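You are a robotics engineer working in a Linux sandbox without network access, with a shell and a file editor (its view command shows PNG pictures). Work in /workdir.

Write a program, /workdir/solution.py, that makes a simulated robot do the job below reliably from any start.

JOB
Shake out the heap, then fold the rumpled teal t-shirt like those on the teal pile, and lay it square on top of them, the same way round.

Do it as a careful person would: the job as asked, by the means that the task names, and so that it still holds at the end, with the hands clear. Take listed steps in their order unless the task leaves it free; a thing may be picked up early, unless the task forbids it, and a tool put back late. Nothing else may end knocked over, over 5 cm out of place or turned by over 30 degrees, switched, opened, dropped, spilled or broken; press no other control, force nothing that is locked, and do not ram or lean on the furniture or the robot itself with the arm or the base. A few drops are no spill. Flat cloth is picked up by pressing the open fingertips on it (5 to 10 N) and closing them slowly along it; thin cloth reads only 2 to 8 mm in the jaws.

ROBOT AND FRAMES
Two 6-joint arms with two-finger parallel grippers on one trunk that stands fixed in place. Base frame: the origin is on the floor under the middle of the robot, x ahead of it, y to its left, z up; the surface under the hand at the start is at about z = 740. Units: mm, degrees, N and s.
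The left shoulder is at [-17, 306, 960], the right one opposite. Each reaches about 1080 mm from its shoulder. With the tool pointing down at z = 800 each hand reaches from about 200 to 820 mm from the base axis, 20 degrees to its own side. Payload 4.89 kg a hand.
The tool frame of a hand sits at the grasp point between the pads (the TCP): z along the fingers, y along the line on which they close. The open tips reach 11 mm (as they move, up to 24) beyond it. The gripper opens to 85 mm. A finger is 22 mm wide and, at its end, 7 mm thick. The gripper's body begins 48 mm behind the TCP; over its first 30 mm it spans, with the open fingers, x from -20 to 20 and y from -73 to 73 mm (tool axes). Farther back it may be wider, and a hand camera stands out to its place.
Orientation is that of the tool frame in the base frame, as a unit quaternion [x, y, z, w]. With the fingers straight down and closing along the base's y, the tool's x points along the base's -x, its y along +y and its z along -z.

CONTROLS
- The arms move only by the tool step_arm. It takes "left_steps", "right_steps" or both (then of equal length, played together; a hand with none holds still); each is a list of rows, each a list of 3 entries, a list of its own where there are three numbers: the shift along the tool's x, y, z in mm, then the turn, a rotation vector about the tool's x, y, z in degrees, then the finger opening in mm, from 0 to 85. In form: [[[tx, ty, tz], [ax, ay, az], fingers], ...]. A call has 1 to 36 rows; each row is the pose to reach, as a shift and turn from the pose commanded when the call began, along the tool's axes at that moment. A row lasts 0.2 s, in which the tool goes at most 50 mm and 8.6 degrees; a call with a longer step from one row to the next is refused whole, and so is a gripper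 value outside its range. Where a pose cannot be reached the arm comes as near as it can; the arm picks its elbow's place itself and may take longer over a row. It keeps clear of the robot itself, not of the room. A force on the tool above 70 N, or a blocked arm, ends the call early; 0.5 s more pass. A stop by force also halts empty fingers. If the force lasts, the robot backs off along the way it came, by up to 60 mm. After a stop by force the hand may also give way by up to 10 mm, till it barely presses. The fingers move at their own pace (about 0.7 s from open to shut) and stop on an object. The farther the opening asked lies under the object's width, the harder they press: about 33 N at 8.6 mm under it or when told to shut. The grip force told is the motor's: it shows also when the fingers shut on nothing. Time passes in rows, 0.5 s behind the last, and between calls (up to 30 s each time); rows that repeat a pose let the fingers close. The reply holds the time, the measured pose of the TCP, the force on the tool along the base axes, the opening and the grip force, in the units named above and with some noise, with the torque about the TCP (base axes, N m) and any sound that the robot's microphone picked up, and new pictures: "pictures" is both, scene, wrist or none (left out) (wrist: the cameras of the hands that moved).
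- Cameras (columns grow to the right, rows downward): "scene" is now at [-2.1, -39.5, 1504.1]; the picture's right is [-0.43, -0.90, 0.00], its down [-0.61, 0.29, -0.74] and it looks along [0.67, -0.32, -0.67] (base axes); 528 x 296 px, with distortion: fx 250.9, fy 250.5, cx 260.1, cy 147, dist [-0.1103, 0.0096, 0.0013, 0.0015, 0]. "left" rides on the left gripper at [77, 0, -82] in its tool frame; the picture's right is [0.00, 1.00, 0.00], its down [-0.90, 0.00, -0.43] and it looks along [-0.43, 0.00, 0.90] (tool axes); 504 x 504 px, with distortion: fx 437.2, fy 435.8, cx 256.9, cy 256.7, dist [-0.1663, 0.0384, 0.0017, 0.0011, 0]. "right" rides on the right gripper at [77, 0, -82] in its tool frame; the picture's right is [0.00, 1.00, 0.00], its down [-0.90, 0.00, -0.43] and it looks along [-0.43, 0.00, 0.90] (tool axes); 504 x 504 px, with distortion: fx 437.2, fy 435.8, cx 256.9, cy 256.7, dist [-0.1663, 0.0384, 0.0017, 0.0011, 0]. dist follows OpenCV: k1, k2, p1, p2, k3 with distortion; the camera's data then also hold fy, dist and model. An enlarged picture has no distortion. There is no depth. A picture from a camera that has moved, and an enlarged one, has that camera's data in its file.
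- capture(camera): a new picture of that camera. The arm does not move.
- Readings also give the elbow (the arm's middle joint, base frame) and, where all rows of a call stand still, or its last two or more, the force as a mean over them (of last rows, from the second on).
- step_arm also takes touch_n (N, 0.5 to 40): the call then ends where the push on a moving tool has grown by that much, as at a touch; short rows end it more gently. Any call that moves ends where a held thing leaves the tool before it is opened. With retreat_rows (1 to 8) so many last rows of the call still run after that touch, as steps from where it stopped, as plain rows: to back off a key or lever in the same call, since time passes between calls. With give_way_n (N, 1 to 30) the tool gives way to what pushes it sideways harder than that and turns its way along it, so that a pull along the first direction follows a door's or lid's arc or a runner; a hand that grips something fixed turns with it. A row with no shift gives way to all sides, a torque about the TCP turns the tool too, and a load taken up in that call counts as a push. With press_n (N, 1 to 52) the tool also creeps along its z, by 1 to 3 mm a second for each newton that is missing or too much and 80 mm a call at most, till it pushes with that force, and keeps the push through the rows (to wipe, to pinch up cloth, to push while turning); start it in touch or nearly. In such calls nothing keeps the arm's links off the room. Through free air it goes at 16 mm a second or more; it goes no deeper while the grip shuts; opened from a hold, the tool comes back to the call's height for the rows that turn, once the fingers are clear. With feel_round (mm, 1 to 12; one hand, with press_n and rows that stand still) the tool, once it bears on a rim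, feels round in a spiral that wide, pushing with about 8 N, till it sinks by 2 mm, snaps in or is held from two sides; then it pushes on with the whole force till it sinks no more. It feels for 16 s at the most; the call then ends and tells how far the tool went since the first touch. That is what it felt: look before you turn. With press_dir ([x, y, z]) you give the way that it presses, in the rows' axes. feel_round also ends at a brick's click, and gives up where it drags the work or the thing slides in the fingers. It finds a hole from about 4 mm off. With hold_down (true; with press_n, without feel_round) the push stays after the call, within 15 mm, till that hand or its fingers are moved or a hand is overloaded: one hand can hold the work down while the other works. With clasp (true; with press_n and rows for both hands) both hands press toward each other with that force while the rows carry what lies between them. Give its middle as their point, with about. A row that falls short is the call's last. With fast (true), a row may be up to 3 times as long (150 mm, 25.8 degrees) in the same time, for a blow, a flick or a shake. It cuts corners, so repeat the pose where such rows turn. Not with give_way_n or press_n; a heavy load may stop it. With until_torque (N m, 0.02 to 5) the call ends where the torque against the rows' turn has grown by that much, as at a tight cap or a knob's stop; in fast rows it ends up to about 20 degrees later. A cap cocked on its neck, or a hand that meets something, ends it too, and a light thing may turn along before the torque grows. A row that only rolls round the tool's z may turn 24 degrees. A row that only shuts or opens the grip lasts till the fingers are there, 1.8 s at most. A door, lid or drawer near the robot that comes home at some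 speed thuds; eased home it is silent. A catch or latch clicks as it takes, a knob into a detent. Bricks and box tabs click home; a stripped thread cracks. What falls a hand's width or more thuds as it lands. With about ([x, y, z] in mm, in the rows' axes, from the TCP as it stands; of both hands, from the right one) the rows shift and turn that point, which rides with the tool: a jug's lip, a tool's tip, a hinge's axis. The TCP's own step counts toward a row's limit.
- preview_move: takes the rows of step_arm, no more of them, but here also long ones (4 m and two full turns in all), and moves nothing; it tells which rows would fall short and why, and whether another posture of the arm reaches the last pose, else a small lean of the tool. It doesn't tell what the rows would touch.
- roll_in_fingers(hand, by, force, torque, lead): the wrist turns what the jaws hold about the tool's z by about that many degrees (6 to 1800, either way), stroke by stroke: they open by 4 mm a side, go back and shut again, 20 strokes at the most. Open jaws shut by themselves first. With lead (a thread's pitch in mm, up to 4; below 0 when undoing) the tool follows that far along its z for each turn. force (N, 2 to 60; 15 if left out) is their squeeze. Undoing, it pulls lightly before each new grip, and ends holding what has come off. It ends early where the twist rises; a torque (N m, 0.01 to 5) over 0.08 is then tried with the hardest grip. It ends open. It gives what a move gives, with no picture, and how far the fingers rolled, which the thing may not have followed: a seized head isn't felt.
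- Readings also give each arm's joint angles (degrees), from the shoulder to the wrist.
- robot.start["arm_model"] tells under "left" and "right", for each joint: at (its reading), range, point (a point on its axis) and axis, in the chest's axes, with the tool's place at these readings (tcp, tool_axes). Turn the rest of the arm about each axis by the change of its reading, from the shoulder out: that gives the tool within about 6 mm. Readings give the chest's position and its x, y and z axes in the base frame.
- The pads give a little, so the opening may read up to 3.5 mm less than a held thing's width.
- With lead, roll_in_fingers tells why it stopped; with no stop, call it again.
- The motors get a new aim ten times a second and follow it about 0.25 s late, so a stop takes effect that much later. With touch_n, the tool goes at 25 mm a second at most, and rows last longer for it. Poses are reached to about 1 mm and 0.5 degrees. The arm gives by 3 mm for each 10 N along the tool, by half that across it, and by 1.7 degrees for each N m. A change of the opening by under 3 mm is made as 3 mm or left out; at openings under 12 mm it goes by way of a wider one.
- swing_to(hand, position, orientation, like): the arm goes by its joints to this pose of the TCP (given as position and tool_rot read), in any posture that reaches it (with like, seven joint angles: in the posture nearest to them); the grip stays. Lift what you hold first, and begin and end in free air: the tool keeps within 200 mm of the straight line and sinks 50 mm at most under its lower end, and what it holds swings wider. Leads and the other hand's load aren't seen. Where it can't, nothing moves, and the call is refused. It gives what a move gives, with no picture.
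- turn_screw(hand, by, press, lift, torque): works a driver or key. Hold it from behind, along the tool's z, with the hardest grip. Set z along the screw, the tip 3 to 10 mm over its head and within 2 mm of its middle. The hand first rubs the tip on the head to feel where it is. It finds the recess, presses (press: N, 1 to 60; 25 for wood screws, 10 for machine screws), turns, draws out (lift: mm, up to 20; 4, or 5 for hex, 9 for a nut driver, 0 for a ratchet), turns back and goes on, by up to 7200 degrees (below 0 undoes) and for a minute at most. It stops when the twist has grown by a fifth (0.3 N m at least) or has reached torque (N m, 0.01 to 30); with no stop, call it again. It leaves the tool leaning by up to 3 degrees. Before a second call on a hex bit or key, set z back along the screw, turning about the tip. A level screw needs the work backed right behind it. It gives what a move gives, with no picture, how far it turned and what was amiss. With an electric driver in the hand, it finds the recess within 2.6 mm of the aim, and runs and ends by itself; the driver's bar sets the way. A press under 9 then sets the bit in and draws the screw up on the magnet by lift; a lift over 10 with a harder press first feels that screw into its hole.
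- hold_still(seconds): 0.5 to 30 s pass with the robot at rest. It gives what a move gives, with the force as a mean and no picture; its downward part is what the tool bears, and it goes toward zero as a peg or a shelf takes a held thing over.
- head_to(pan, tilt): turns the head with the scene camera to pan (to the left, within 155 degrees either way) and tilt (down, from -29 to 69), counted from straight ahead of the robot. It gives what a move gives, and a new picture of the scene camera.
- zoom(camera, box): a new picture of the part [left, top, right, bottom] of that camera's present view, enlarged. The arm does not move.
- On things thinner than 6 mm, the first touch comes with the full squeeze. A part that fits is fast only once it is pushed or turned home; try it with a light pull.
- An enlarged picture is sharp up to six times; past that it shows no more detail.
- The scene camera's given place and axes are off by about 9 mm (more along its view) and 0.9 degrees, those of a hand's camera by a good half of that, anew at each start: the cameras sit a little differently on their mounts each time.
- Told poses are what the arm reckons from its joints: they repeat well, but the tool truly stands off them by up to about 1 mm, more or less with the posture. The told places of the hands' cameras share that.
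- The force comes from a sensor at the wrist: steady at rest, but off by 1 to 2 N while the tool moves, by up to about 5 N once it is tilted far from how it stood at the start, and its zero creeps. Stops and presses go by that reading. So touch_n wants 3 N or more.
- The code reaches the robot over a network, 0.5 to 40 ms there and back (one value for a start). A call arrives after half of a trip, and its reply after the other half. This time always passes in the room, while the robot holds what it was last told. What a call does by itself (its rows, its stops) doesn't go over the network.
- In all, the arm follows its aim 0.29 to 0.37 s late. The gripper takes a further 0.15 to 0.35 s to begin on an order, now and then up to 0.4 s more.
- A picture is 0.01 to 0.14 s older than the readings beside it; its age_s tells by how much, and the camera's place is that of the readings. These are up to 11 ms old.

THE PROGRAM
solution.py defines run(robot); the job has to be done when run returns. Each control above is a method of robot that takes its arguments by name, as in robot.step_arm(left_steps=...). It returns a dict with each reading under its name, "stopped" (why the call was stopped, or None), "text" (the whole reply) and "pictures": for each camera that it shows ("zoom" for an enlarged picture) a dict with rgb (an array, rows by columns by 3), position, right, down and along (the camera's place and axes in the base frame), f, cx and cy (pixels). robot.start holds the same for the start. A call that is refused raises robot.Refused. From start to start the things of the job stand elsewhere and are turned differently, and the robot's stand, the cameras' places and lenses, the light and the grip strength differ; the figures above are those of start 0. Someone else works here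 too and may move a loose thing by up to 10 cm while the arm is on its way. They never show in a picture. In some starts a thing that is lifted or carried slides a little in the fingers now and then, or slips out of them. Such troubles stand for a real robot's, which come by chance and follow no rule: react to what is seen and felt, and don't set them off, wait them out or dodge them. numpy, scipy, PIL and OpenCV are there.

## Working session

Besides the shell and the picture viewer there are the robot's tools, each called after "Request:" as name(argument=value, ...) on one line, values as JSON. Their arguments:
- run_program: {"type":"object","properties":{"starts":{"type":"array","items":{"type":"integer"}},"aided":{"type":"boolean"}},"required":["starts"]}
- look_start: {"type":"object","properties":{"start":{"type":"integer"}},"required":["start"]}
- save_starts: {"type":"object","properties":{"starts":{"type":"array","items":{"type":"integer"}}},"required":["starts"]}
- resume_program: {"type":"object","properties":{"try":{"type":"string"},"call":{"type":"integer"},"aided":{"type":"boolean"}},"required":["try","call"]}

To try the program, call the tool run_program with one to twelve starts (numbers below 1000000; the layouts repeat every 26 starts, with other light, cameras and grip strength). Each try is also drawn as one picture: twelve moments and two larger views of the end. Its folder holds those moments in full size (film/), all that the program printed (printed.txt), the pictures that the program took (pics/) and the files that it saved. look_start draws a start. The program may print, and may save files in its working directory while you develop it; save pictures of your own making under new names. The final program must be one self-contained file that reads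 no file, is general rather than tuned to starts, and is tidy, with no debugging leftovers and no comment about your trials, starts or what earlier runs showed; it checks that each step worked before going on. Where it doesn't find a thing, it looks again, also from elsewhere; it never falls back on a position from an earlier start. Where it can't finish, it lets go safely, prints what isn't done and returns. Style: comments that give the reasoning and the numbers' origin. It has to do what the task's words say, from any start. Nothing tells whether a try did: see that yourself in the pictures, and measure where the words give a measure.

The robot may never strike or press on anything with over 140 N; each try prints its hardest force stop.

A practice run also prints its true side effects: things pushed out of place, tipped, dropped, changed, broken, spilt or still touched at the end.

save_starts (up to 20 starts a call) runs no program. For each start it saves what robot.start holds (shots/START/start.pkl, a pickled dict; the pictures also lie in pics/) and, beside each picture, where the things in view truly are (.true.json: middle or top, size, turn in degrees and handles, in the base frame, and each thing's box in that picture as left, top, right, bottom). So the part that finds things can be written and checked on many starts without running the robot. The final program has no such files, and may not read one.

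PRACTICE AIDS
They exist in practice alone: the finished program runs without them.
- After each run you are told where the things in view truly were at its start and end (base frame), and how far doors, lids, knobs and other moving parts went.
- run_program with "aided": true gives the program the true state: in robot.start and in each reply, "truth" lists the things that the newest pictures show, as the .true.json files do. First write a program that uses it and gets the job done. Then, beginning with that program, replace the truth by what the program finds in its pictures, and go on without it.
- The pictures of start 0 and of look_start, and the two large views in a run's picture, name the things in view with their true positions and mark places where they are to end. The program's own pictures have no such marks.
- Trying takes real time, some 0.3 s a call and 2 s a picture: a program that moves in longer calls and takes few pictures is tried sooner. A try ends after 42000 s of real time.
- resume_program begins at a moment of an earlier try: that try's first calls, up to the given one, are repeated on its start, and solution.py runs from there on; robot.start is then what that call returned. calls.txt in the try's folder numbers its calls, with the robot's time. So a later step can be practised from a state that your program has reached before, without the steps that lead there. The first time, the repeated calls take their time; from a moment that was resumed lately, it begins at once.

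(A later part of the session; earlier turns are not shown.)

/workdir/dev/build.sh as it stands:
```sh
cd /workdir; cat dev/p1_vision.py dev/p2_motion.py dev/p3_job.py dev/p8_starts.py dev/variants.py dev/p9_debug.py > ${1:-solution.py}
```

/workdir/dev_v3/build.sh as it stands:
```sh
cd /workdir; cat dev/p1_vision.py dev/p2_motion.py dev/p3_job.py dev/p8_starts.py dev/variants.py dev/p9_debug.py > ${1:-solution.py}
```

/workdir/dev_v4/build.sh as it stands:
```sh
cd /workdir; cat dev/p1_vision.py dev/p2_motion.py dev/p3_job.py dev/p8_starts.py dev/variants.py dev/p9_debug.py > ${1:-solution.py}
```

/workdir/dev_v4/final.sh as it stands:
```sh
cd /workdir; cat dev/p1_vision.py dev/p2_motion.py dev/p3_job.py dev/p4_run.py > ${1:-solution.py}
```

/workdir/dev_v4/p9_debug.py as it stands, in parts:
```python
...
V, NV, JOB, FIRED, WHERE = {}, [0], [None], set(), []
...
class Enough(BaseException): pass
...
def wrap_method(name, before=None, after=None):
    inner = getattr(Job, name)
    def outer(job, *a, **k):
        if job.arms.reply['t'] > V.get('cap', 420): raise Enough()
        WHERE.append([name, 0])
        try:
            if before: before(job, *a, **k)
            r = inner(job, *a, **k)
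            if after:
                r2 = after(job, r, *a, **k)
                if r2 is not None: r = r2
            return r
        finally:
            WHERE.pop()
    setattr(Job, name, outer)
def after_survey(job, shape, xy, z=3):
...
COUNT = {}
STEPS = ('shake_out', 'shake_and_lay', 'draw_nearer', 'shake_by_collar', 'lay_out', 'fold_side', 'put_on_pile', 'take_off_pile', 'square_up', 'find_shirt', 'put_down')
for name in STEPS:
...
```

```bash
cd /workdir; sed -n 1,300p dev/p3_job.py
```

```text
# ------------------------------------------------------------------------------------ the job

SURVEY_HEIGHT = 350.0                    # of the tips: the cameras are then 430 up and together see the whole shirt
HOVER = 75.0                             # of the tips, for a close look before a pinch
PINCH_FORCE = 6.0                        # within the 5 to 10 N that flat cloth asks for
TWO_PLIES = 1.8                          # the jaws read more than this when they hold front and back
# A pinch gathers the cloth between the open fingertips. It has to take every ply that lies there,
# so the opening grows with their number; a wider one than needed leaves a pucker.
CORNER_JAW, SIDE_JAW, HEM_JAW, STRIP_JAW = 24.0, 30.0, 36.0, 56.0
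CORNER_INSET = 13.0                      # from a right-angled corner: both open fingertips stand on cloth

# Ways of both hands along the lane, as (x, height). The cloth trails behind them.
SHAKE_AT = (560, 440)                    # the shirt, 428 long, hangs clear of the table
LAY_AWAY = ((450, 400), (470, 320), (760, 40), (800, 8))     # from the cuffs, 330 above the hem
LAY_BY_COLLAR = ((310, 445), (330, 400), (670, 40), (715, 8))
# From the hem: a first, low pass spreads the sleeves; in the second the collar just leaves the table and unfolds.
LAY_TOWARD = ((730, 290), (560, 290), (350, 30), (650, 260), (745, 425), (745, 385), (640, 335), (360, 30), (310, 5))

# By one hand, as (x, height, from the lane toward that hand): a diagonal of the shirt is 515 long.
TRAIL = ((330, 520, -100), (345, 430, -90), (700, 40, 130), (760, 8, 160))

# Lifting a side: (inward, up) at the top. Side and sleeve, 150 mm, must hang free; for the second
# side no more than the strip's width may leave the table, or the first would fall open.
FIRST_LIFT, SECOND_LIFT = (175, 200), (152, 168)
# How far inside the pile's edge a fold is pinched: it is round, and so lies a little farther out.
# The first fold also rolls outward while the second is made.
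FIRST_INSET, SECOND_INSET = 6.0, 2.0
STRIP_SPREAD = 54.0                      # of the pinches from the strip's middle: amid the flaps, the wrists just clear
TOE_IN = 12.0                            # fingers that point inward keep the hanging flaps from swinging out
# Drawing the hanging strip onto the pile, as (way still to go, height) in parts of its hanging length.
# Its ends first dip behind the pile, whose edge bends them the right way; a deep dip would drag the pile.
DRAW = ((1.3, 0.9), (1.0, 0.75), (0.74, 0.59), (0.44, 0.39), (0.15, 0.19))
PACKET = 30.0                            # thickness of the shirt when folded
TOLERANCE = 22.0                         # the job's 25 mm, less what a picture may be off
STRIP_TOLERANCE = 18.0                   # for its width and its collar's place; the last fold may add to either
STICKING_OUT = 15.0                      # as the job has it
ROUNDS = 40                              # of looking and doing; the job takes seven if nothing goes wrong


class Job:
    def __init__(self, robot):
        self.robot = robot
        self.arms = Arms(robot)
        self.mount = {hand: np.zeros(6) for hand in HANDS}
        self.clear_rows = {hand: 295 for hand in HANDS}
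        self.fingertips = {}
        self.pile = None                 # an Oblong
        self.pile_top = None
        self.lane = None                 # y of the middle of the shirt when laid out
        self.tried = []                  # the names of the steps begun so far
        self.shaken = False
        self.near_pile = False           # the shirt was last held over the pile
        self.on_pile = False

    # ---- looking

    def hand_camera(self, hand):
        return Camera(self.arms.reply['pictures'][hand], self.mount[hand], self.clear_rows[hand])

    def pile_block(self, margin):
        """The corners of the pile, widened by a margin."""
        pile = self.pile
        return np.array([[*pile.frame.at(s * (pile.length / 2 + margin), w * (pile.width / 2 + margin)), z]
                         for s in (-1, 1) for w in (-1, 1) for z in (TABLE, self.pile_top + 3)])

    @staticmethod
    def over(xy, yaw, ahead, z):
        """The pose at height z from which xy lies so far ahead of the camera, which rides 77 mm behind the tips."""
        return Pose([*(xy - (ahead - 77) * unit(yaw)), z], yaw, jaw=CORNER_JAW)

    def stand_clear(self, hands=HANDS):
        """Hands open, high and to the sides, where neither arm hides the table from the head."""
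        poses = {'left': Pose([450, 300, 1050], 0, jaw=85), 'right': Pose([450, -400, 1100], 0, jaw=85)}
        self.arms.move({hand: poses[hand] for hand in hands})

    def from_head(self, z, hide=None, wanted=lambda shape: True):
        """Teal shapes on the table as the head sees them: straight ahead, else to either side."""
        self.stand_clear()
        for pan in (0, -35, 35):
            self.robot.head_to(pan=pan, tilt=50)
            pic = self.robot.zoom(camera='scene', box=[70, 50, 470, 275])['pictures']['zoom']
            area = (TABLE_AREA[0], TABLE_AREA[1] + 100, *TABLE_AREA[2:])
            found = [shape for shape in shapes([Camera(pic)], area, z, hide) if wanted(shape)]
            if found:
                return found
        return []

    def calibrate_hands(self):
        """A first guess at how each hand camera sits, from where it sees the open fingertips."""
        for x in (450, 520, 600):        # they show best before the bare table
            self.arms.move({'left': Pose([x, 250, 1020], 0, jaw=85), 'right': Pose([x, -560, 1020], 0, jaw=85)}, look=True)
            for hand in set(HANDS) - set(self.fingertips):
                found = see_fingertips(self.arms.reply['pictures'][hand])
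                fit = found and least_squares(mount_misfit, np.zeros(6), args=(found[0],))
                if fit and fit.cost < 15:
                    self.fingertips[hand], self.clear_rows[hand] = found
                    self.mount[hand] = fit.x
            if len(self.fingertips) == 2:
                break

    def find_pile(self):
        """Finds the pile from the head, then measures it with the right hand's camera.

        Its print, seen from several sides, also gives its height and the last of the cameras' errors.
        """
        rough_top = TABLE + 45           # a board and two folded shirts; only a first guess
        printed = self.from_head(rough_top, wanted=lambda shape: len(shape.print) > 300)
        if not printed:
            raise Setback('the pile is not in sight')
        # Should the loose shirt show its print too, the pile is the more compact of the two.
        mark = max(printed, key=lambda shape: shape.area / len(shape.outline) ** 2).print.mean(axis=0)
        views = []
        for hand, yaw, ahead, height in (('right', 0, 115, 300), ('right', 90, 60, 300), ('right', 90, 170, 300), ('left', -65, 150, 235)):
            pose = self.over(mark, yaw, ahead, rough_top + height)
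            if hand == 'left':
                self.arms.move({'right': Pose([430, -680, 1050], 60, jaw=CORNER_JAW), 'left': Pose([420, 50, 1020], yaw, jaw=CORNER_JAW)})
            if in_reach(hand, pose):
                self.arms.move({hand: pose}, look=True)
                views.append((hand, self.arms.reply['pictures'][hand]))
        self.arms.move({'left': Pose([450, 100, 1000], -45, jaw=CORNER_JAW)})
        self.pile_top = self.calibrate(views, mark, rough_top)
        self.pile = self.measure_pile([Camera(pic, self.mount[hand], self.clear_rows[hand]) for hand, pic in views if hand == 'right'], mark)
        # The right sleeve is to lie 20 mm clear of the pile, the left hand to keep off the wall.
        self.lane = float(np.clip(self.pile_block(20)[:, 1].max() + CUFF_SPAN / 2, 100, 160))

    def calibrate(self, views, mark, z):
        """Fits both mounts and the print's place to all views of the print; returns its height."""
        cams = [Camera(pic, self.mount[hand], self.clear_rows[hand]) for hand, pic in views]
        x, y = mark.astype(int)
        patch = tealness(top_view(cams[:1], (x - 45, x + 46, y - 45, y + 46), z)[0])
        sights = []
        for cam, (hand, pic) in zip(cams, views):
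            match = cv2.matchTemplate(tealness(top_view([cam], (x - 75, x + 76, y - 75, y + 76), z)[0]), patch, cv2.TM_CCOEFF_NORMED)
            _, quality, _, shift = cv2.minMaxLoc(cv2.resize(match, None, fx=5, fy=5, interpolation=cv2.INTER_CUBIC))
            if quality > 0.6:
                q = (np.r_[(np.array(shift) - 2) / 5 - 30 + [x, y], z] - cam.place) @ cam.axes
                sights.append((hand, pic, q[:2] / q[2]))
        if len(sights) < 3:
            raise Setback('the print on the pile could not be followed from view to view')

        def misfit(v):
            mounts = dict(zip(HANDS, v[:12].reshape(2, 6)))
            parts = [mount_misfit(mounts[h], self.fingertips[h]) if h in self.fingertips else mounts[h] / MOUNT_PLAY for h in HANDS]
            for hand, pic, slopes in sights:
                cam = Camera(pic, mounts[hand])
                q = (v[12:] - cam.place) @ cam.axes
                parts.append((q[:2] / q[2] - slopes) / PIXEL)
            return np.concatenate(parts)

        fit = least_squares(misfit, np.r_[self.mount['left'], self.mount['right'], x, y, z])
        if fit.cost > 40:                # some 13 terms are spare, so an honest fit leaves about 7
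            raise Setback('the views of the pile disagree')
        self.mount = dict(zip(HANDS, fit.x[:12].reshape(2, 6)))
        return fit.x[14]

    def measure_pile(self, cams, near):
        """The pile's outline, which its rounded edges put some 8 mm under its top."""
        found = [s for s in shapes(cams, around(near, 220), self.pile_top - 8) if s.whole and len(s.print) > 300]
        if not found:
            raise Setback('the pile is not wholly in view')
        shape = min(found, key=lambda s: np.linalg.norm(s.middle - near))
        box = cv2.boxPoints(cv2.minAreaRect(shape.outline.astype(np.float32)))
        pile = Oblong(shape, max(box[1] - box[0], box[2] - box[1], key=np.linalg.norm).astype(float))
        if pile.overhang > 25:
            raise Setback('something lies against the pile')
        # The print is on the chest, some 25 mm off the middle and away from the collar.
        return Oblong(shape, -pile.frame.along) if pile.frame.of(shape.print)[:, 0].mean() > 0 else pile

    def look_down_on_pile(self):
        """The right hand's camera plumb over the pile, where the height of an edge hardly shifts it."""
        frame = self.pile.frame
        view = Pose([*frame.at(0, 44), self.pile_top + 330], bearing(frame.across), -16 * frame.across, CORNER_JAW)
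        self.arms.move({'left': Pose([450, 130, 1000], -70, jaw=CORNER_JAW), 'right': reaching('right', view)}, look=True)
        return self.hand_camera('right')

    def survey(self, xy, z=3):
        """The shirt about xy, each half seen from above by one hand; z is the height of its edges."""
        for _ in range(2):
            xy = np.clip(xy, [400, -150], [650, 220])        # where both hands get above it
            self.arms.move({hand: reaching(hand, self.over(xy, -90 * SIDE[hand], 240, TABLE + SURVEY_HEIGHT)) for hand in HANDS}, look=True)
            found = shapes([self.hand_camera(hand) for hand in HANDS], around(xy, 340), TABLE + z, self.pile_block(8))
            if not found:
                raise Setback('the shirt is not where it was laid')
            if found[0].whole:
                break
            xy = (found[0].outline.min(axis=0) + found[0].outline.max(axis=0)) / 2
        return found[0]

    def find_shirt(self):
        """The loose shirt wherever it lies: first from the head, then from above."""
        found = self.from_head(TABLE + 25, self.pile_block(25))
        if not found:
            self.on_pile = self.near_pile            # the one place where it can't be told from the other shirts
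            raise Setback('the shirt is not in sight')
        xy = found[0].middle
        if xy[1] > -170:
            return self.survey(xy)
        # The left hand doesn't reach so far; meanwhile it comes as near as it may.
        view = reaching('right', self.over(xy, 0, 105, TABLE + 345))
        self.arms.move({'right': view, 'left': Pose([480, max(60, xy[1] + 330), 950], -55, jaw=CORNER_JAW)}, look=True)
        found = shapes([self.hand_camera('right')], around(xy, 330), TABLE + 3, self.pile_block(8))
        if not found:
            raise Setback('the shirt is not where the head saw it')
        return found[0]

    # ---- taking hold and letting go

    @staticmethod
    def pinch_pose(hand, xy, yaws, jaw):
        """The pose that sets both fingertips down at xy, leaning no more than the arm's reach asks; or None."""
        yaws = [heading(hand, xy) + wrap(yaw - heading(hand, xy)) for yaw in yaws]
        for tilt in range(0, 37, 4):
            for yaw in yaws:
                for lean in (tilt, -tilt):
                    # A leaning finger, 22 mm wide, stands on the edge that is nearer the wrist.
                    pose = Pose([*(xy + np.clip(lean / 2, -5, 5) * unit(yaw)), TABLE + 11 * np.sin(np.radians(tilt))],
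                                yaw, lean * unit(yaw), jaw)
                    if in_reach(hand, pose) and in_reach(hand, pose.raised(HOVER)):
                        return pose
        return None

    def corner_pose(self, hand, corner):
        inward = corner['inward']
        return self.pinch_pose(hand, corner['place'] + CORNER_INSET * unit(inward), (inward, inward + 180), CORNER_JAW)

    def take_corners(self, corners):
        """Pinches up a corner of the heap with each hand given, after a close look at it."""
        poses = {hand: self.corner_pose(hand, corner) for hand, corner in corners.items()}
        self.arms.move({hand: [pose.raised(130), pose.raised(HOVER)] for hand, pose in poses.items()}, look=True)   # over the heap
        for hand, corner in corners.items():
            place = corner['place']
            seen = shapes([self.hand_camera(hand)], around(place, 70), TABLE + 3, self.pile_block(8), least=400)
            near = [c['place'] - place for shape in seen for c in shape.corners(150)
                    if np.linalg.norm(c['place'] - place) < 22 and abs(wrap(c['inward'] - corner['inward'])) < 50]
            if near:
                poses[hand] = poses[hand].but(xy=poses[hand].tip[:2] + min(near, key=np.linalg.norm))
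            elif not any(np.linalg.norm(shape.outline - place, axis=1).min() < 8 for shape in seen):
                raise Setback('the heap has moved')
        self.pinch(poses, 2, least=0.5, firm=True)

    def take(self, shape, poses, thickness, firm=False):
        """Pinches a flat shape at these poses, put right by a close look."""
        if None in poses.values():
            raise Setback('the shirt lies out of reach')
        self.arms.move({hand: pose.raised(HOVER) for hand, pose in poses.items()}, look=True)
        for hand, pose in poses.items():
            shift, wrong = shift_of(shape, self.hand_camera(hand), pose.tip[:2], TABLE + thickness, self.pile_block(8))
            if wrong > 0.16 or np.abs(shift).max() > 17:     # the height of a fold alone spoils less than half as much
                raise Setback('the shirt has moved')
            poses[hand] = pose.but(xy=pose.tip[:2] + shift)
        self.pinch(poses, thickness, TWO_PLIES, firm)

    def pinch(self, poses, thickness, least, firm):
        """Sets the open fingertips on cloth of that thickness, presses, and shuts them along it.

        A hand whose jaws then read less than least tries again with a wider opening.
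        """
        arms, todo = self.arms, dict(poses)
        for attempt in range(3):
            arms.move({hand: [pose.raised(thickness + 14), pose.raised(thickness + 1)] for hand, pose in todo.items()})
            arms.play({hand: [arms.pose[hand]] * 3 + [arms.pose[hand].but(jaw=0)] for hand in todo}, press_n=PINCH_FORCE)
            for _ in range(2 if firm else 0):        # jaws that stalled on the soft ridge bite once more
                slack = [hand for hand in todo if arms.reply[hand + '_grasp_force'] < 10]
                if slack:
                    arms.play({hand: [arms.pose[hand].but(jaw=jaw) for jaw in (max(8, arms.opening(hand) + 3.5), 0)] for hand in slack})
            todo = {hand: pose.but(jaw=pose.jaw + 6) for hand, pose in todo.items() if arms.opening(hand) < least}
            if not todo or attempt == 2 or (attempt and all(arms.holds(hand) for hand in todo)):
                break
            self.let_go(todo, max(pose.jaw for pose in todo.values()))
        self.check_hold(poses)

    def check_hold(self, hands):
        for hand in hands:
            if not self.arms.holds(hand):
                raise Setback('the %s hand holds no cloth' % hand)

    def follow(self, stages, **options):
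        """Carries the cloth through these stages, each a pose for every hand that holds it."""
        self.arms.move({hand: [stage[hand] for stage in stages] for hand in stages[0]}, **options)
        self.check_hold(stages[0])

    def let_go(self, hands, jaw):
        """Opens, gives the fingers two rows to do so, and lifts them out."""
        opened = {hand: self.arms.pose[hand].but(jaw=jaw) for hand in hands}
        self.arms.move({hand: [pose, pose.raised(15), pose.raised(60)] for hand, pose in opened.items()})

    def sweep_off(self, way, jaw):
        """Opens and leaves by way, toward the fold, so that the trailing finger tips the pinched ridge over."""
        paths = {}
        for hand in HANDS:
            pose = self.arms.pose[hand].but(jaw=jaw)
            beyond = pose.but(xy=pose.tip[:2] + way)
            paths[hand] = [pose, pose.raised(2), pose.raised(4), reaching(hand, beyond.raised(6)), reaching(hand, beyond.raised(60))]
        self.arms.move(paths, stride=25)

    def pair(self, x, z, span, yaw=0):
        """Both hands span apart across the lane, their cameras turned outward by yaw."""
        lean = (np.clip((x - 740) / 5, 0, 15), 0)            # keeps the wrists off the back wall
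```

```bash
cd /workdir; sed -n 300,600p dev/p3_job.py; cat dev/mock.py dev/judge.py
```

```text
        lean = (np.clip((x - 740) / 5, 0, 15), 0)            # keeps the wrists off the back wall
        return {hand: reaching(hand, Pose([x, self.lane + SIDE[hand] * span / 2, TABLE + z], -yaw * SIDE[hand], lean)) for hand in HANDS}

    def trail(self, hand):
        """Lifts the shirt clear by one hand and lays it down drawn out, so that a corner lies at its far end."""
        stages = [reaching(hand, self.arms.pose[hand].but(z=TABLE + 400))] + [self.pair(x, z, 2 * y, 45)[hand] for x, z, y in TRAIL]
        self.follow([{hand: pose} for pose in stages])
        self.let_go([hand], CORNER_JAW)
        self.near_pile = False

    def put_down(self, gently):
        """Empties the hands and lifts them. If gently, cloth that is in the air is laid down first."""
        arms = self.arms
        keep = [hand for hand in HANDS if gently and arms.holds(hand) and arms.pose[hand].tip[2] > TABLE + 40][:1]
        free = {hand: pose.but(jaw=40) for hand, pose in arms.pose.items() if hand not in keep}
        arms.move({hand: [pose] * 3 + [reaching(hand, pose.but(z=max(pose.tip[2], TABLE + 220)))] for hand, pose in free.items()})
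        self.stand_clear(free)
        if keep:
            self.trail(keep[0])
            self.stand_clear()

    # ---- shaking out

    def choose_corners(self, shape):
        """Two sharp corners on opposite sides that the hands reach, or None.

        Sharp ones are cuffs or hem corners rather than the round ends of folds. After a shake, so
        is the corner that hung lowest, which lies nearest the robot. It and the corner farthest
        from it are both cuffs, or else a cuff and a hem corner, from which the other cuff hangs lowest.
        """
        def worth(pair):
            a, b = pair
            return (np.linalg.norm(a['place'] - b['place']) + abs(wrap(a['inward'] - b['inward'])) / 2
                    - 4 * sum(max(0, c['tip'] - 124) for c in pair) - 2 * self.shaken * min(c['place'][0] for c in pair))

        corners = shape.corners(130)
        pairs = [(a, b) for a in corners for b in corners
                 if a['place'][1] >= b['place'][1] and np.linalg.norm(a['place'] - b['place']) > 130]
        for pair in sorted(pairs, key=worth, reverse=True)[:3]:
            if all(map(self.corner_pose, HANDS, pair)):
                return dict(zip(HANDS, pair))
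        return None

    def draw_out(self, shape):
        """Where two hands find no hold, one takes the sharpest corner and draws the shirt out along the lane."""
        for corner in sorted(shape.corners(175), key=lambda c: c['angle']):
            hand = 'left' if corner['place'][1] > 0 else 'right'
            if self.corner_pose(hand, corner):
                self.stand_clear()
                self.take_corners({hand: corner})
                self.trail(hand)
                return self.find_shirt()
        raise Setback('no corner of the shirt is in reach')

    def shake_and_lay(self, span, way):
        """Two quick beats at the shaking place, then down onto the table by that way."""
        x, z = SHAKE_AT
        beats = [self.pair(x + dx, z + dz, span, 90) for dx, dz in ((0, 0), (-55, 35), (45, -35), (-55, 35), (45, -35), (0, 0), (0, 0))]
        self.arms.play({hand: [beat[hand] for beat in beats] for hand in HANDS}, fast=True)
        self.check_hold(HANDS)
        self.shaken, self.near_pile = True, False
        self.follow([self.pair(x, z, span, 90) for x, z in way])
        self.let_go(HANDS, CORNER_JAW)
        return self.survey([way[-1][0] - 190, self.lane])

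    def shake_out(self, shape, corners=None):
        """Lifts the shirt by two corners, pulls it taut between them, shakes it and lays it down."""
        arms = self.arms
        if not corners or not all(self.corner_pose(hand, corner) for hand, corner in corners.items()):
            corners = self.choose_corners(shape)
        if not corners:
            return self.draw_out(shape)
        self.take_corners(corners)
        span = min(arms.span(), CUFF_SPAN)
        # Up and a little toward the lane, which eases the left arm at the end of its reach.
        rise = {hand: pose.but(xy=pose.tip[:2] + 75 * unit(bearing([400, self.lane] - pose.tip[:2])), z=TABLE + 130) for hand, pose in arms.pose.items()}
        self.follow([rise, self.pair(*SHAKE_AT, span, 90)])
        for _ in range(3):               # apart till the cloth pulls; a fold that slips open can feel like that too
            self.follow([self.pair(*SHAKE_AT, CUFF_SPAN + 30, 90)], stride=10, touch_n=3)
            if not arms.reply['stopped'] or arms.reply['right_ft_force'][1] - arms.reply['left_ft_force'][1] > 3:
                break
        span = arms.span() - (14 if arms.reply['stopped'] else 0)        # a stop comes 0.25 s late, at 50 mm a second
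        return self.shake_and_lay(span, LAY_AWAY)

    def shake_by_collar(self, shape, frame):
        """Undoes a fold that has gone wrong: just beside the collar the hands hold no flap."""
        w = COLLAR_TIPS / 2 + 4
        self.take(shape, {hand: self.pinch_pose(hand, frame.at(-24, SIDE[hand] * w), [bearing(frame.along) - 90 * SIDE[hand]], CORNER_JAW)
                          for hand in HANDS}, 5, firm=True)
        span = self.arms.span()
        self.follow([self.pair(*SHAKE_AT, span, 90)])
        return self.shake_and_lay(span, LAY_BY_COLLAR)

    def lay_out(self, shape, hem):
        """Lifts the shirt by its hem and lays it down toward the robot, face up."""
        ends = np.array([corner['place'] for corner in hem])
        frame = Frame(ends.mean(axis=0), leftward(ends[1] - ends[0]))
        # The face comes up if the left hand takes the corner that is left when the face is seen.
        if len(shape.print) > 1000:
            facing = 1
        elif frame.of(shape.outline)[:, 0].max() > SHIRT_LENGTH - 40:
            facing = -1
        else:                            # the collar may lie over the print: no telling yet
            facing = 1 if abs(bearing(frame.along)) < 90 else -1
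        if abs(bearing(facing * frame.along)) > 115:
            # The arms can't cross. Shaken by one side, the shirt comes to lie across, and then they need not.
            cuff = min(shape.corners(140), key=lambda corner: frame.of(corner['place']) @ [-0.3, 1])
            return self.shake_out(shape, {'left': cuff, 'right': min(hem, key=lambda corner: frame.of(corner['place'])[1])})
        w = np.linalg.norm(ends[1] - ends[0]) / 2 - HEM_JAW              # a pinch at the very corner tucks it in
        self.take(shape, {hand: self.pinch_pose(hand, frame.at(17, facing * SIDE[hand] * w), [bearing(facing * frame.along)], HEM_JAW)
                          for hand in HANDS}, 3)
        self.follow([self.pair(x, z, self.arms.span()) for x, z in LAY_TOWARD])
        self.let_go(HANDS, HEM_JAW)
        return self.survey([500, self.lane])

    # ---- folding

    def fold_side(self, shirt, side):
        """Turns one side under: the hands take the line of the fold at the hem and at the shoulder."""
        frame, first = shirt.frame, shirt.reach[-side] > OPEN_SIDE
        w = side * (self.pile.width / 2 - (FIRST_INSET if first else SECOND_INSET))
        near, far = HANDS[::side]        # each arm keeps to its own side of the other
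        spots = {near: frame.at(shirt.end(-1, w) + 16, w), far: frame.at(shirt.end(1, w) - 26, w)}
        self.take(shirt.shape, {hand: self.pinch_pose(hand, xy, [bearing(frame.along)], SIDE_JAW) for hand, xy in spots.items()}, 3)
        start = dict(self.arms.pose)
        inward, (across, up) = -side * frame.across, FIRST_LIFT if first else SECOND_LIFT

        def at(way, height):
            return {hand: reaching(hand, pose.but(xy=pose.tip[:2] + way * across * inward, z=TABLE + max(height * up, 7)))
                    for hand, pose in start.items()}

        # Inward as much as up, so that the rest of the shirt is not pulled along.
        self.follow([at(0.5, 0.5), at(1, 1)], stride=40)
        # Down till the sleeve touches, then back at a slope that lays it flat.
        self.follow([at(0.97, 0.77), at(0.45, 0.35), at(0, 0)], stride=25)
        self.sweep_off(-35 * inward, 20)
        return self.survey(frame.at(shirt.length / 2, 15 * side * first), 6 if first else 10)

    def on_pile_at(self, s, height, spread, toe=0.0, jaw=0.0):
        """Both hands side by side over the pile, their cameras outward, their fingers pointing inward by toe."""
        frame = self.pile.frame
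        return {hand: reaching(hand, Pose([*frame.at(s, SIDE[hand] * spread), self.pile_top + height], bearing(frame.along) - 90 * SIDE[hand],
                                          -SIDE[hand] * toe * frame.across, jaw)) for hand in HANDS}

    def put_on_pile(self, strip):
        """Makes the last fold in the air and draws the shirt onto the pile, fold first."""
        try:                             # someone may have moved the pile meanwhile
            self.pile = self.measure_pile([self.look_down_on_pile()], self.pile.frame.origin)
        except Setback:
            self.find_pile()
        frame, length = strip.frame, self.pile.length
        poses = {hand: Pose([*frame.at(strip.length / 2 - length, SIDE[hand] * STRIP_SPREAD), TABLE], bearing(frame.along) - 90 * SIDE[hand], jaw=STRIP_JAW)
                 for hand in HANDS}
        self.arms.move({hand: pose.but(xy=pose.tip[:2] + 40 * SIDE[hand] * frame.across, z=TABLE + 200) for hand, pose in poses.items()})
        self.take(strip.shape, poses, 8, firm=True)
        start = dict(self.arms.pose)
        spread, hang = self.arms.span() / 2, length - STRIP_JAW / 2      # the pinch has gathered the rest
        # Up and toward the collar, which stays where it is while the hem half swings in under.
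        lifted = {hand: pose.but(xy=pose.tip[:2] + 0.7 * hang * frame.along, z=TABLE + hang, lean=-SIDE[hand] * TOE_IN * frame.across)
                  for hand, pose in start.items()}
        self.follow([lifted, {hand: pose.raised(25) for hand, pose in lifted.items()}])
        self.near_pile = True
        end = length / 2 - hang - 3      # the rounded fold ends short of where it is let go
        stages = [self.on_pile_at(end + way * hang, height * hang, spread, TOE_IN) for way, height in DRAW]
        self.follow(stages[:1])
        self.follow(stages[1:] + [self.on_pile_at(end, PACKET, spread)], stride=30)
        self.on_pile = True
        self.sweep_off(-25 * self.pile.frame.along, 30)

    # ---- checking the result

    def look_at_stack(self):
        """The outline of the pile with the shirt on it, whose edges are some 8 mm under the shirt's top."""
        found = shapes([self.look_down_on_pile()], around(self.pile.frame.origin, 220), self.pile_top + PACKET - 8)
        if not found:
            raise Setback('the pile is not in view')
        return min(found, key=lambda shape: np.linalg.norm(shape.middle - self.pile.frame.origin))

    def excess(self, stack):
        """How far the stack stands out beyond the pile: rows (fold, right) and (collar, left)."""
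        now, then = self.pile.frame.of(stack.outline), self.pile.frame.of(self.pile.shape.outline)
        return np.array([then.min(axis=0) - now.min(axis=0), now.max(axis=0) - then.max(axis=0)])

    def square_up(self, stack):
        """Nudges in the shoulders, which widen in the air. A push of over 25 mm would raise a crease."""
        p = self.pile.frame.of(stack.outline)
        stages = [{}, {}, {}, {}, {}, {}]
        for hand in HANDS:
            s, w = p[np.argmax(SIDE[hand] * p[:, 1])] * [1, SIDE[hand]]
            # The fingers are 22 mm wide; most of a push springs back.
            push = np.clip(2.5 * (w - self.pile.width / 2 - 4), -5, 25)
            for stage, (beside, height) in zip(stages, ((35, 150), (35, 14), (15, 14), (11 - push, 14), (35, 14), (35, 150))):
                stage[hand] = self.on_pile_at(np.clip(s, -70, 65), height, w + beside, 20, 30)[hand]
        self.arms.move({hand: [stage[hand] for stage in stages] for hand in HANDS})

    def inspect(self):
        """Squares the shirt up if it needs that; returns what is still amiss, or None."""
        stack = self.look_at_stack()
        sides = self.excess(stack)[:, 1]
        if max(sides.sum() - 4, sides.max()) > 13 and sides.max() < 32:  # a nudge gains some 8 mm
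            self.square_up(stack)
            stack = self.look_at_stack()
        excess, frame = self.excess(stack), self.pile.frame
        if not stack.whole or np.abs(excess).max() > TOLERANCE:
            return 'the shirt lies off the edges of the pile'
        if np.abs(excess.sum(axis=0)).max() > TOLERANCE:
            return 'the shirt is not the size of the others'
        if Oblong(stack, frame.along).overhang > STICKING_OUT:
            return 'something sticks out'
        if abs(frame.of(collar_of(stack, frame))[1]) > TOLERANCE or len(stack.print) < 1000:
            return 'the collar does not show in the middle'
        return None

    def take_off_pile(self):
        """Takes the shirt by its fold back to the lane, and lays it there as it lay on the pile."""
        length = self.pile.length
        s = STRIP_JAW / 2 - length / 2 + 8           # both fingertips over the pile's top, where they can't grip it
        self.arms.move(self.on_pile_at(s, 150, STRIP_SPREAD + 40, jaw=STRIP_JAW))
        self.on_pile = False
        self.pinch(self.on_pile_at(s, 0, STRIP_SPREAD, jaw=STRIP_JAW - 10), PACKET, least=0.5, firm=False)
        span = self.arms.span()
        self.follow([self.on_pile_at(s + 0.6 * length, length + 20, span / 2)]
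                    + [self.pair(x, z, span, 90) for x, z in ((650, length + 40), (650, length - 40), (440, 40), (420, PACKET - 6))])
        self.let_go(HANDS, 40)
        self.near_pile = False
        return self.survey([510, self.lane], 15)

    # ---- the whole job

    def choose_step(self, shape):
        """The step that the shirt needs next, and what that step works from."""
        if not self.shaken:
            return self.shake_out, shape

        def fresh(step, times):          # a step that has not helped so many times in a row makes way for another
            return self.tried[-times:] != [step.__name__] * times

        shirt = Spread(shape)
        # Beyond these bounds a hand would not reach the hem or the far shoulder, or a sleeve would meet the pile.
        if shirt.straight and 240 < shirt.frame.origin[0] < 340 and abs(shape.middle[1] - self.lane) < 70:
            strip = Oblong(shape, shirt.frame.along)
            spare = strip.width - self.pile.width
            narrow = spare < -STRIP_TOLERANCE
            if max(shirt.reach.values()) > OPEN_SIDE or spare > STRIP_TOLERANCE or (strip.overhang > STICKING_OUT and not narrow):
                if fresh(self.fold_side, 4):
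                    return self.fold_side, shirt, max((1, -1), key=lambda side: min(shirt.reach[side], OPEN_SIDE))
            elif not narrow and abs(strip.frame.of(shirt.frame.at(shirt.length, 0))[1]) < STRIP_TOLERANCE and fresh(self.put_on_pile, 3):
                return self.put_on_pile, strip
        hem, collar = find_hem(shape), find_collar(shape)
        if hem and fresh(self.lay_out, 3):
            return self.lay_out, shape, hem
        if collar and self.tried[-6:].count('shake_by_collar') < 2:
            return self.shake_by_collar, shape, collar
        return (self.shake_out if fresh(self.shake_out, 5) else self.draw_out), shape

    def do(self):
        """Returns None when the job is done, else what is amiss."""
        shape, amiss, redone = None, 'the shirt is not folded', 0
        for _ in range(ROUNDS):
            try:
                if self.pile is None:
                    self.calibrate_hands()
                    self.find_pile()
                elif not self.on_pile:
                    step, *arguments = self.choose_step(shape or self.find_shirt())
                    self.tried.append(step.__name__)
                    shape = step(*arguments)
                else:
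                    amiss = self.inspect()
                    if amiss is None or redone == 2:
                        break
                    print('Again, since %s.' % amiss)
                    redone, amiss = redone + 1, 'the shirt is not on the pile'
                    shape = self.take_off_pile()
            except (Setback, self.robot.Refused) as setback:
                print('Setback: %s.' % setback)
                shape = None
                self.settle()
        self.settle()
        return amiss

    def settle(self):
        """Gets the hands empty and clear, whatever has happened."""
        for gently in (True, True, False):
            try:
                return self.put_down(gently)
            except (Setback, self.robot.Refused) as setback:
                print('Setback while letting go: %s.' % setback)
"""Kinematic stand-in for the robot with a scripted flat shirt: only to catch coding errors."""
import sys,os,pickle,json,numpy as np,cv2,importlib.util
from scipy.spatial.transform import Rotation as Rot
sp=importlib.util.spec_from_file_location('sol',sys.argv[1]); S=importlib.util.module_from_spec(sp); sp.loader.exec_module(S)
class Refused(Exception): pass
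half=[(0,160),(255,160),(250,205),(325,240),(385,130),(408,60),(428,50)]
FLAT=np.array(half+[(s,-w) for s,w in half[::-1]],float)
HEAP=np.array([(36,-123),(101,-70),(85,-50),(100,-20),(110,20),(90,55),(42,77),(-60,106),(-72,75),(-95,64),(-85,40),(-100,10),(-72,-30),(-55,-80),(-27,-98),(5,-92)],float)
class Robot:
    Refused=Refused
    def __init__(s,k):
        s.start=pickle.load(open(f'/workdir/shots/{k}/start.pkl','rb')); s.t=0; s.n=0
        T=json.load(open(f'/workdir/shots/{k}/pics/000_scene.true.json'))['things']
        s.start['truth']=T; s.pile=T[1]; c=np.array(T[0]['centre'][:2]); th=S.bearing(np.array(T[0]['neck'][:2])-c)+22
        s.poly=c+HEAP@Rot.from_euler('z',th,degrees=True).as_matrix()[:2,:2].T
        s.p={h:np.array(s.start[h+'_position']) for h in S.HANDS}; s.r={h:Rot.from_quat(s.start[h+'_tool_rot']) for h in S.HANDS}; s.j={h:85 for h in S.HANDS}
        s.stage=0; s.empty=set()
        s.fing={h:s.start['pictures'][h]['rgb'] for h in S.HANDS}
    def render(s,c,hand=None):
        H,W=(504,504) if hand else (296,528)
        im=np.full((H,W,3),(135,130,132),np.uint8); cam=S.Camera(dict(c,rgb=im))
        def fill(P,z,col):
            P=np.concatenate([np.linspace(a,b,30) for a,b in zip(P,np.roll(P,-1,0))]); u,v=cam.pixels(np.c_[P,np.full(len(P),z)]); ok=u!=-9
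            if ok.sum()>3: cv2.fillPoly(im,[(np.c_[u,v][ok]*16).astype(np.int32)],col,cv2.LINE_AA,4)
        if s.poly is not None: fill(s.poly,743,(40,105,110))
        if s.poly is not None and s.stage>1: fill(np.array([(560,s.y-55),(585,s.y-55),(585,s.y+55),(560,s.y+55)]),743,(200,195,170))
        f=S.Frame(s.pile['centre'][:2],S.unit(s.pile['yaw']+90))
        fill(np.array([f.at(*q) for q in [(-114,-94),(88,-94),(114,-50),(114,50),(88,94),(-114,94)]]),788,(40,105,110))
        for q in ([(-62,-55),(-50,-55),(-50,55),(-62,55)],[(-35,-10),(15,-25),(15,25),(-35,10)]): fill(np.array([f.at(*x) for x in q]),788,(200,195,170))
        if hand:
            for x in ([(60,335),(88,335),(100,385),(50,503),(0,503),(0,420)],[(454,335),(426,335),(414,385),(464,503),(503,503),(503,420)]): cv2.fillPoly(im,[np.array(x)],(20,20,20))
        return dict(c,rgb=im)
    def hcam(s,h):
        r=s.r[h]; return s.render(dict(position=s.p[h]+r.apply([77,0,-82]),right=r.apply([0,1,0]),down=r.apply([-.903,0,-.43]),along=r.apply([-.43,0,.903]),f=437.2,fy=435.8,cx=256.9,cy=256.7,dist=[-.1663,.0384,.0017,.0011,0]),h)
    def rep(s,pics={}):
        d=dict(t=s.t,stopped=None,text='',pictures=pics)
        for h in S.HANDS: d.update({h+'_position':s.p[h].tolist(),h+'_tool_rot':s.r[h].as_quat().tolist(),h+'_opening':max(0 if h in s.empty else 4,s.j[h]),h+'_ft_force':[0,0,0],h+'_grasp_force':30})
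        return d
    def head_to(s,pan,tilt): return s.rep()
    def hold_still(s,seconds): return s.rep()
    def preview_move(s,**k): return dict(text='every row is in reach',stopped=None)
    def capture(s,camera): return s.rep({camera:s.hcam(camera) if camera!='scene' else s.zoom('scene',[0,0,528,296])['pictures']['zoom']})
    def zoom(s,camera,box):
        k=528/(box[2]-box[0])*.95
        return s.rep({'zoom':s.render(dict(position=[-4,0,1492],right=[0,-1,0],down=[-.766,0,-.643],along=[.643,0,-.766],f=251*k,cx=264+(260-(box[0]+box[2])/2)*k,cy=148+(147-(box[1]+box[3])/2)*k))})
    def release(s):
        s.stage+=1; y=(s.p['left'][1]+s.p['right'][1])/2
        if s.stage==1: s.poly=np.array([(465,y+160),(465,y-160),(690,y-160),(700,y-205),(745,y-255),(750,y-160),(750,y+160),(745,y+255),(700,y+205),(690,y+160)])
        if s.stage==2: s.y=y; s.poly=np.c_[283+FLAT[:,0],y+FLAT[:,1]]
        if s.stage in (3,4):
            if y>s.y: s.poly[:,1]=np.minimum(s.poly[:,1],s.y+94)
            else: s.poly[:,1]=np.maximum(s.poly[:,1],s.y-94)
        if s.stage==5: s.poly=None
        if s.stage==6: s.poly=np.array([(400,y-90),(630,y-90),(650,y-53),(630,y),(650,y+53),(630,y+90),(400,y+90)])
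        if s.stage==7: s.stage=1; s.release()
    def step_arm(s,pictures=None,fast=False,touch_n=None,press_n=None,**k):
        rel=False; st=None
        for h in S.HANDS:
            rows=k.get(h+'_steps')
            if not rows: continue
            assert len(rows)<=36; json.dumps(rows)
            if touch_n and len(rows)>3: rows=rows[:len(rows)*2//3]; st='force changed by as much as was asked'
            p0,r0=s.p[h],s.r[h]
            if len(rows)==9 and rows[0][2]==30 and rows[-1][2]==0: s.empty.add(h)
            if press_n: s.empty=set()
            for t,a,j in rows:
                p,r=p0+r0.apply(t),r0*Rot.from_rotvec(a,degrees=True); m=3 if fast else 1
                assert np.linalg.norm(p-s.p[h])<=50*m and np.degrees((s.r[h].inv()*r).magnitude())<=8.6*m and 0<=j<=85,(h,np.linalg.norm(p-s.p[h]),np.degrees((s.r[h].inv()*r).magnitude()))
                rel|=s.j[h]==0 and j>0; s.p[h],s.r[h],s.j[h]=p,r,j
                z=r.apply([0,0,1]); lean=np.degrees(np.arccos(np.clip(-z[2],-1,1)))*S.unit(S.bearing(z)); P=S.Pose(p+24*z,0,lean)
                e=S.wrist_point(h,P)
                if np.linalg.norm(e-S.SHOULDER[h])>815 or e[1]>528 or np.hypot(*(p-242*z-S.SHOULDER[h])[:2])<245: print('   MOCK reach/wall',h,p.round(),np.linalg.norm(e-S.SHOULDER[h]).round(),e.round())
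            n=len(rows)
        s.t+=.2*n+.5
        if rel and not s.empty: s.release()
        r=s.rep({h:s.hcam(h) for h in S.HANDS if pictures and k.get(h+'_steps')}); r['stopped']=st
        return r
os.makedirs('/tmp/mock',exist_ok=True); os.chdir('/tmp/mock')
for k in sys.argv[2:]:
    sp.loader.exec_module(S); S.run(Robot(int(k)))
import sys,re,json,ast,glob,pickle,numpy as np,cv2
exec(open('/workdir/dev/p1_vision.py').read())
np.set_printoptions(precision=0,suppress=True,linewidth=200)
def load(q):
    x=pickle.load(open(q,'rb')); return Shape(*x[:3],np.zeros(len(x[0]),bool))
for d in sys.argv[1:]:
    k=int(d.rstrip('/').split('start')[1]); L=open(d+'/printed.txt').read().split('\n')
    T=json.load(open(f'/workdir/shots/{k%26}/pics/000_scene.true.json'))['things'][1]
    f=Frame(T['centre'][:2],unit(T['yaw']+90))
    tr=[ast.literal_eval(l.split('truth',1)[1].strip()) for i,l in enumerate(L) if l.startswith('    truth')]
    if not tr: continue
    t=tr[-1]; c=f.of(np.array(t['corners'])[:,:2]); 
    if np.abs(c).max()>250: print(k,'not on pile'); continue
    g=lambda a,b:c[np.argmax(a*c[:,0]+b*c[:,1])]
    FL,FR,NL,NR=g(1,1),g(1,-1),g(-1,1),g(-1,-1)
    sh=[load(q) for q in sorted(glob.glob(d+'/shape*.pkl'))]; o=sh[-1].outline; p=f.of(o)
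    prof=[np.ptp(p[np.abs(p[:,0]-s)<3,1]) for s in (-90,-45,0,45,75)]
    r=cv2.minAreaRect(o.astype(np.float32))[1]
    so=[x for x in sh if x.middle[1]>-100][-1]; ob=Oblong(so,np.array([1.,0])); q=ob.frame.of(so.outline)
    sp=[np.ptp(q[np.abs(q[:,0]-s)<3,1]) for s in (-195,-110,-10,60,120,170)]
    sn=[ob.frame.of(x['neck'][:2])[1] for x in tr if x['centre'][1]>-100][-1]
    print('%2d'%k,'FL',FL,'FR',FR,'NL',NL,'NR',NR,'w %.0f/%.0f'%(FL[1]-FR[1],NL[1]-NR[1]),'neck',f.of(t['neck'][:2]),'top %d'%t['top_z'],'| strip',np.array(sp),'neck %.0f collar %.0f print %.0f'%(sn,ob.frame.of(collar_of(so,ob.frame))[1],ob.frame.of(so.print)[:,1].mean()),'| stack',np.array(prof),np.array(sorted(r)),'%.2f'%(cv2.contourArea(o.astype(np.float32))/np.prod(r)))
```

```bash
cd /workdir; python3 - <<'E'
p='dev/p9_debug.py'; s=open(p).read()
s=s.replace("'draw_nearer'","'draw_out', 'trail'")
s=s.replace("    setattr(Job, name, outer)","    outer.__name__ = name\n    setattr(Job, name, outer)")
s=s.replace("        if job.arms.reply['t'] > V.get('cap', 420): raise Enough()","        if job.arms.reply['t'] > V.get('cap', 420) and name != 'put_down': raise Enough()")
open(p,'w').write(s)
E
cat > dev/variants.py <<'E'
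VARIANTS = {
}
E
sh dev/build.sh /tmp/dbg.py; sh dev/final.sh /tmp/fin.py; time python3 dev/mock.py /tmp/dbg.py $(seq 0 25) 2>&1 | grep -E 'MOCK|RESULT|Trace|Error|FAULT|Setback' | sort | uniq -c
```

```text
     26 RESULT None
real	0m49.368s
user	0m47.247s
sys	0m3.552s
```

```bash
cd /workdir; cat > dev/variants.py <<'E'
VARIANTS = {
 0: dict(redo=True),
 1: dict(faults=(('shake_and_lay', 1, 1, ('left',), 0),)),
 2: dict(faults=(('lay_out', 1, 1, ('right',), 0.6),)),
 3: dict(faults=(('fold_side', 2, 2, ('left',), 0),)),
 4: dict(faults=(('put_on_pile', 1, 2, ('left',), 0),)),
 5: dict(faults=(('put_on_pile', 1, 3, ('right',), 0.5),)),
 6: dict(faults=(('shake_out', 1, 1, ('right',), 0.5),)),
}
E
sh dev/build.sh /tmp/dbg.py; for k in 0 1 2 3 4 5 6; do echo "== $k"; python3 dev/mock.py /tmp/dbg.py $k 2>&1 | grep -E 'MOCK|RESULT|Trace|Error|FAULT|Setback|>>|Again' | cut -c1-100 | head -40; done
```

```text
== 0
>> find_shirt t 15.4
>> shake_out t 19.6
>> shake_and_lay t 33.5
>> lay_out t 42.5
>> fold_side t 63.2 1
>> fold_side t 78.9 -1
>> put_on_pile t 94.0
Again, since of a test.
>> take_off_pile t 113.2
>> shake_out t 126.4
>> shake_and_lay t 138.1
>> fold_side t 148.4 1
>> fold_side t 164.1 -1
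>> put_on_pile t 179.2
>> put_down t 198.4 True
RESULT None
== 1
>> find_shirt t 15.4
>> shake_out t 19.6
>> shake_and_lay t 33.7
FAULT ('shake_and_lay', 1, 1, ('left',), 0)
Setback: the left hand holds no cloth.
>> put_down t 37.9 True
>> trail t 42.1
>> find_shirt t 52.2
>> shake_out t 55.0
>> shake_and_lay t 68.9
>> lay_out t 77.9
>> fold_side t 98.6 1
>> fold_side t 114.3 -1
>> put_on_pile t 129.4
>> put_down t 148.8 True
RESULT None
== 2
>> find_shirt t 15.6
>> shake_out t 19.8
>> shake_and_lay t 33.7
>> lay_out t 42.7
FAULT ('lay_out', 1, 1, ('right',), 0.6)
Setback: the right hand holds no cloth.
>> put_down t 58.0 True
>> trail t 62.0
>> find_shirt t 71.7
>> lay_out t 75.5
>> fold_side t 96.2 1
>> fold_side t 111.9 -1
>> put_on_pile t 127.0
>> put_down t 146.8 True
RESULT None
== 3
>> find_shirt t 16.0
>> shake_out t 20.2
>> shake_and_lay t 34.1
>> lay_out t 43.1
>> fold_side t 63.8 1
>> fold_side t 79.5 -1
FAULT ('fold_side', 2, 2, ('left',), 0)
Setback: the left hand holds no cloth.
>> put_down t 89.0 True
>> trail t 92.2
>> find_shirt t 102.3
>> fold_side t 106.1 -1
>> put_on_pile t 121.2
>> put_down t 141.4 True
RESULT None
== 4
>> find_shirt t 15.8
>> shake_out t 20.0
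>> shake_and_lay t 34.1
>> lay_out t 43.1
>> fold_side t 63.8 1
>> fold_side t 79.5 -1
>> put_on_pile t 94.6
FAULT ('put_on_pile', 1, 2, ('left',), 0)
Setback: the left hand holds no cloth.
>> put_down t 106.5 True
>> trail t 110.7
>> find_shirt t 121.0
>> put_on_pile t 124.8
>> put_down t 145.0 True
RESULT None
== 5
>> find_shirt t 16.2
>> shake_out t 20.4
>> shake_and_lay t 34.9
>> lay_out t 43.9
>> fold_side t 64.6 1
>> fold_side t 80.3 -1
>> put_on_pile t 95.4
FAULT ('put_on_pile', 1, 3, ('right',), 0.5)
Setback: the right hand holds no cloth.
>> put_down t 111.3 True
>> trail t 115.5
>> find_shirt t 125.4
>> put_on_pile t 129.2
>> put_down t 149.6 True
RESULT None
== 6
>> find_shirt t 15.6
>> shake_out t 19.8
FAULT ('shake_out', 1, 1, ('right',), 0.5)
Setback: the right hand holds no cloth.
>> put_down t 29.1 True
>> trail t 33.3
>> find_shirt t 43.6
>> shake_out t 46.4
>> shake_and_lay t 60.3
>> lay_out t 69.3
>> fold_side t 90.0 1
>> fold_side t 105.7 -1
>> put_on_pile t 120.8
>> put_down t 140.2 True
RESULT None
```

```bash
cd /workdir; cat > dev/variants.py <<'E'
VARIANTS = {
 9: dict(redo=True),
 10: dict(faults=(('shake_and_lay', 1, 1, ('left',), 0),)),
 11: dict(faults=(('lay_out', 1, 1, ('right',), 0.6),)),
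 13: dict(faults=(('put_on_pile', 1, 2, ('left',), 0),)),
 14: dict(faults=(('put_on_pile', 1, 3, ('right',), 0.5),)),
}
for v in VARIANTS.values(): v.setdefault('cap', 380)
E
sh dev/build.sh; python3 dev/mock.py solution.py 9 10 11 13 14 21 25 2>&1 | grep -E 'MOCK|RESULT|Trace|Error|FAULT'; cp -r dev dev_v5
```

```text
RESULT None
FAULT ('shake_and_lay', 1, 1, ('left',), 0)
RESULT None
FAULT ('lay_out', 1, 1, ('right',), 0.6)
RESULT None
FAULT ('put_on_pile', 1, 2, ('left',), 0)
RESULT None
FAULT ('put_on_pile', 1, 3, ('right',), 0.5)
RESULT None
RESULT None
RESULT None
```

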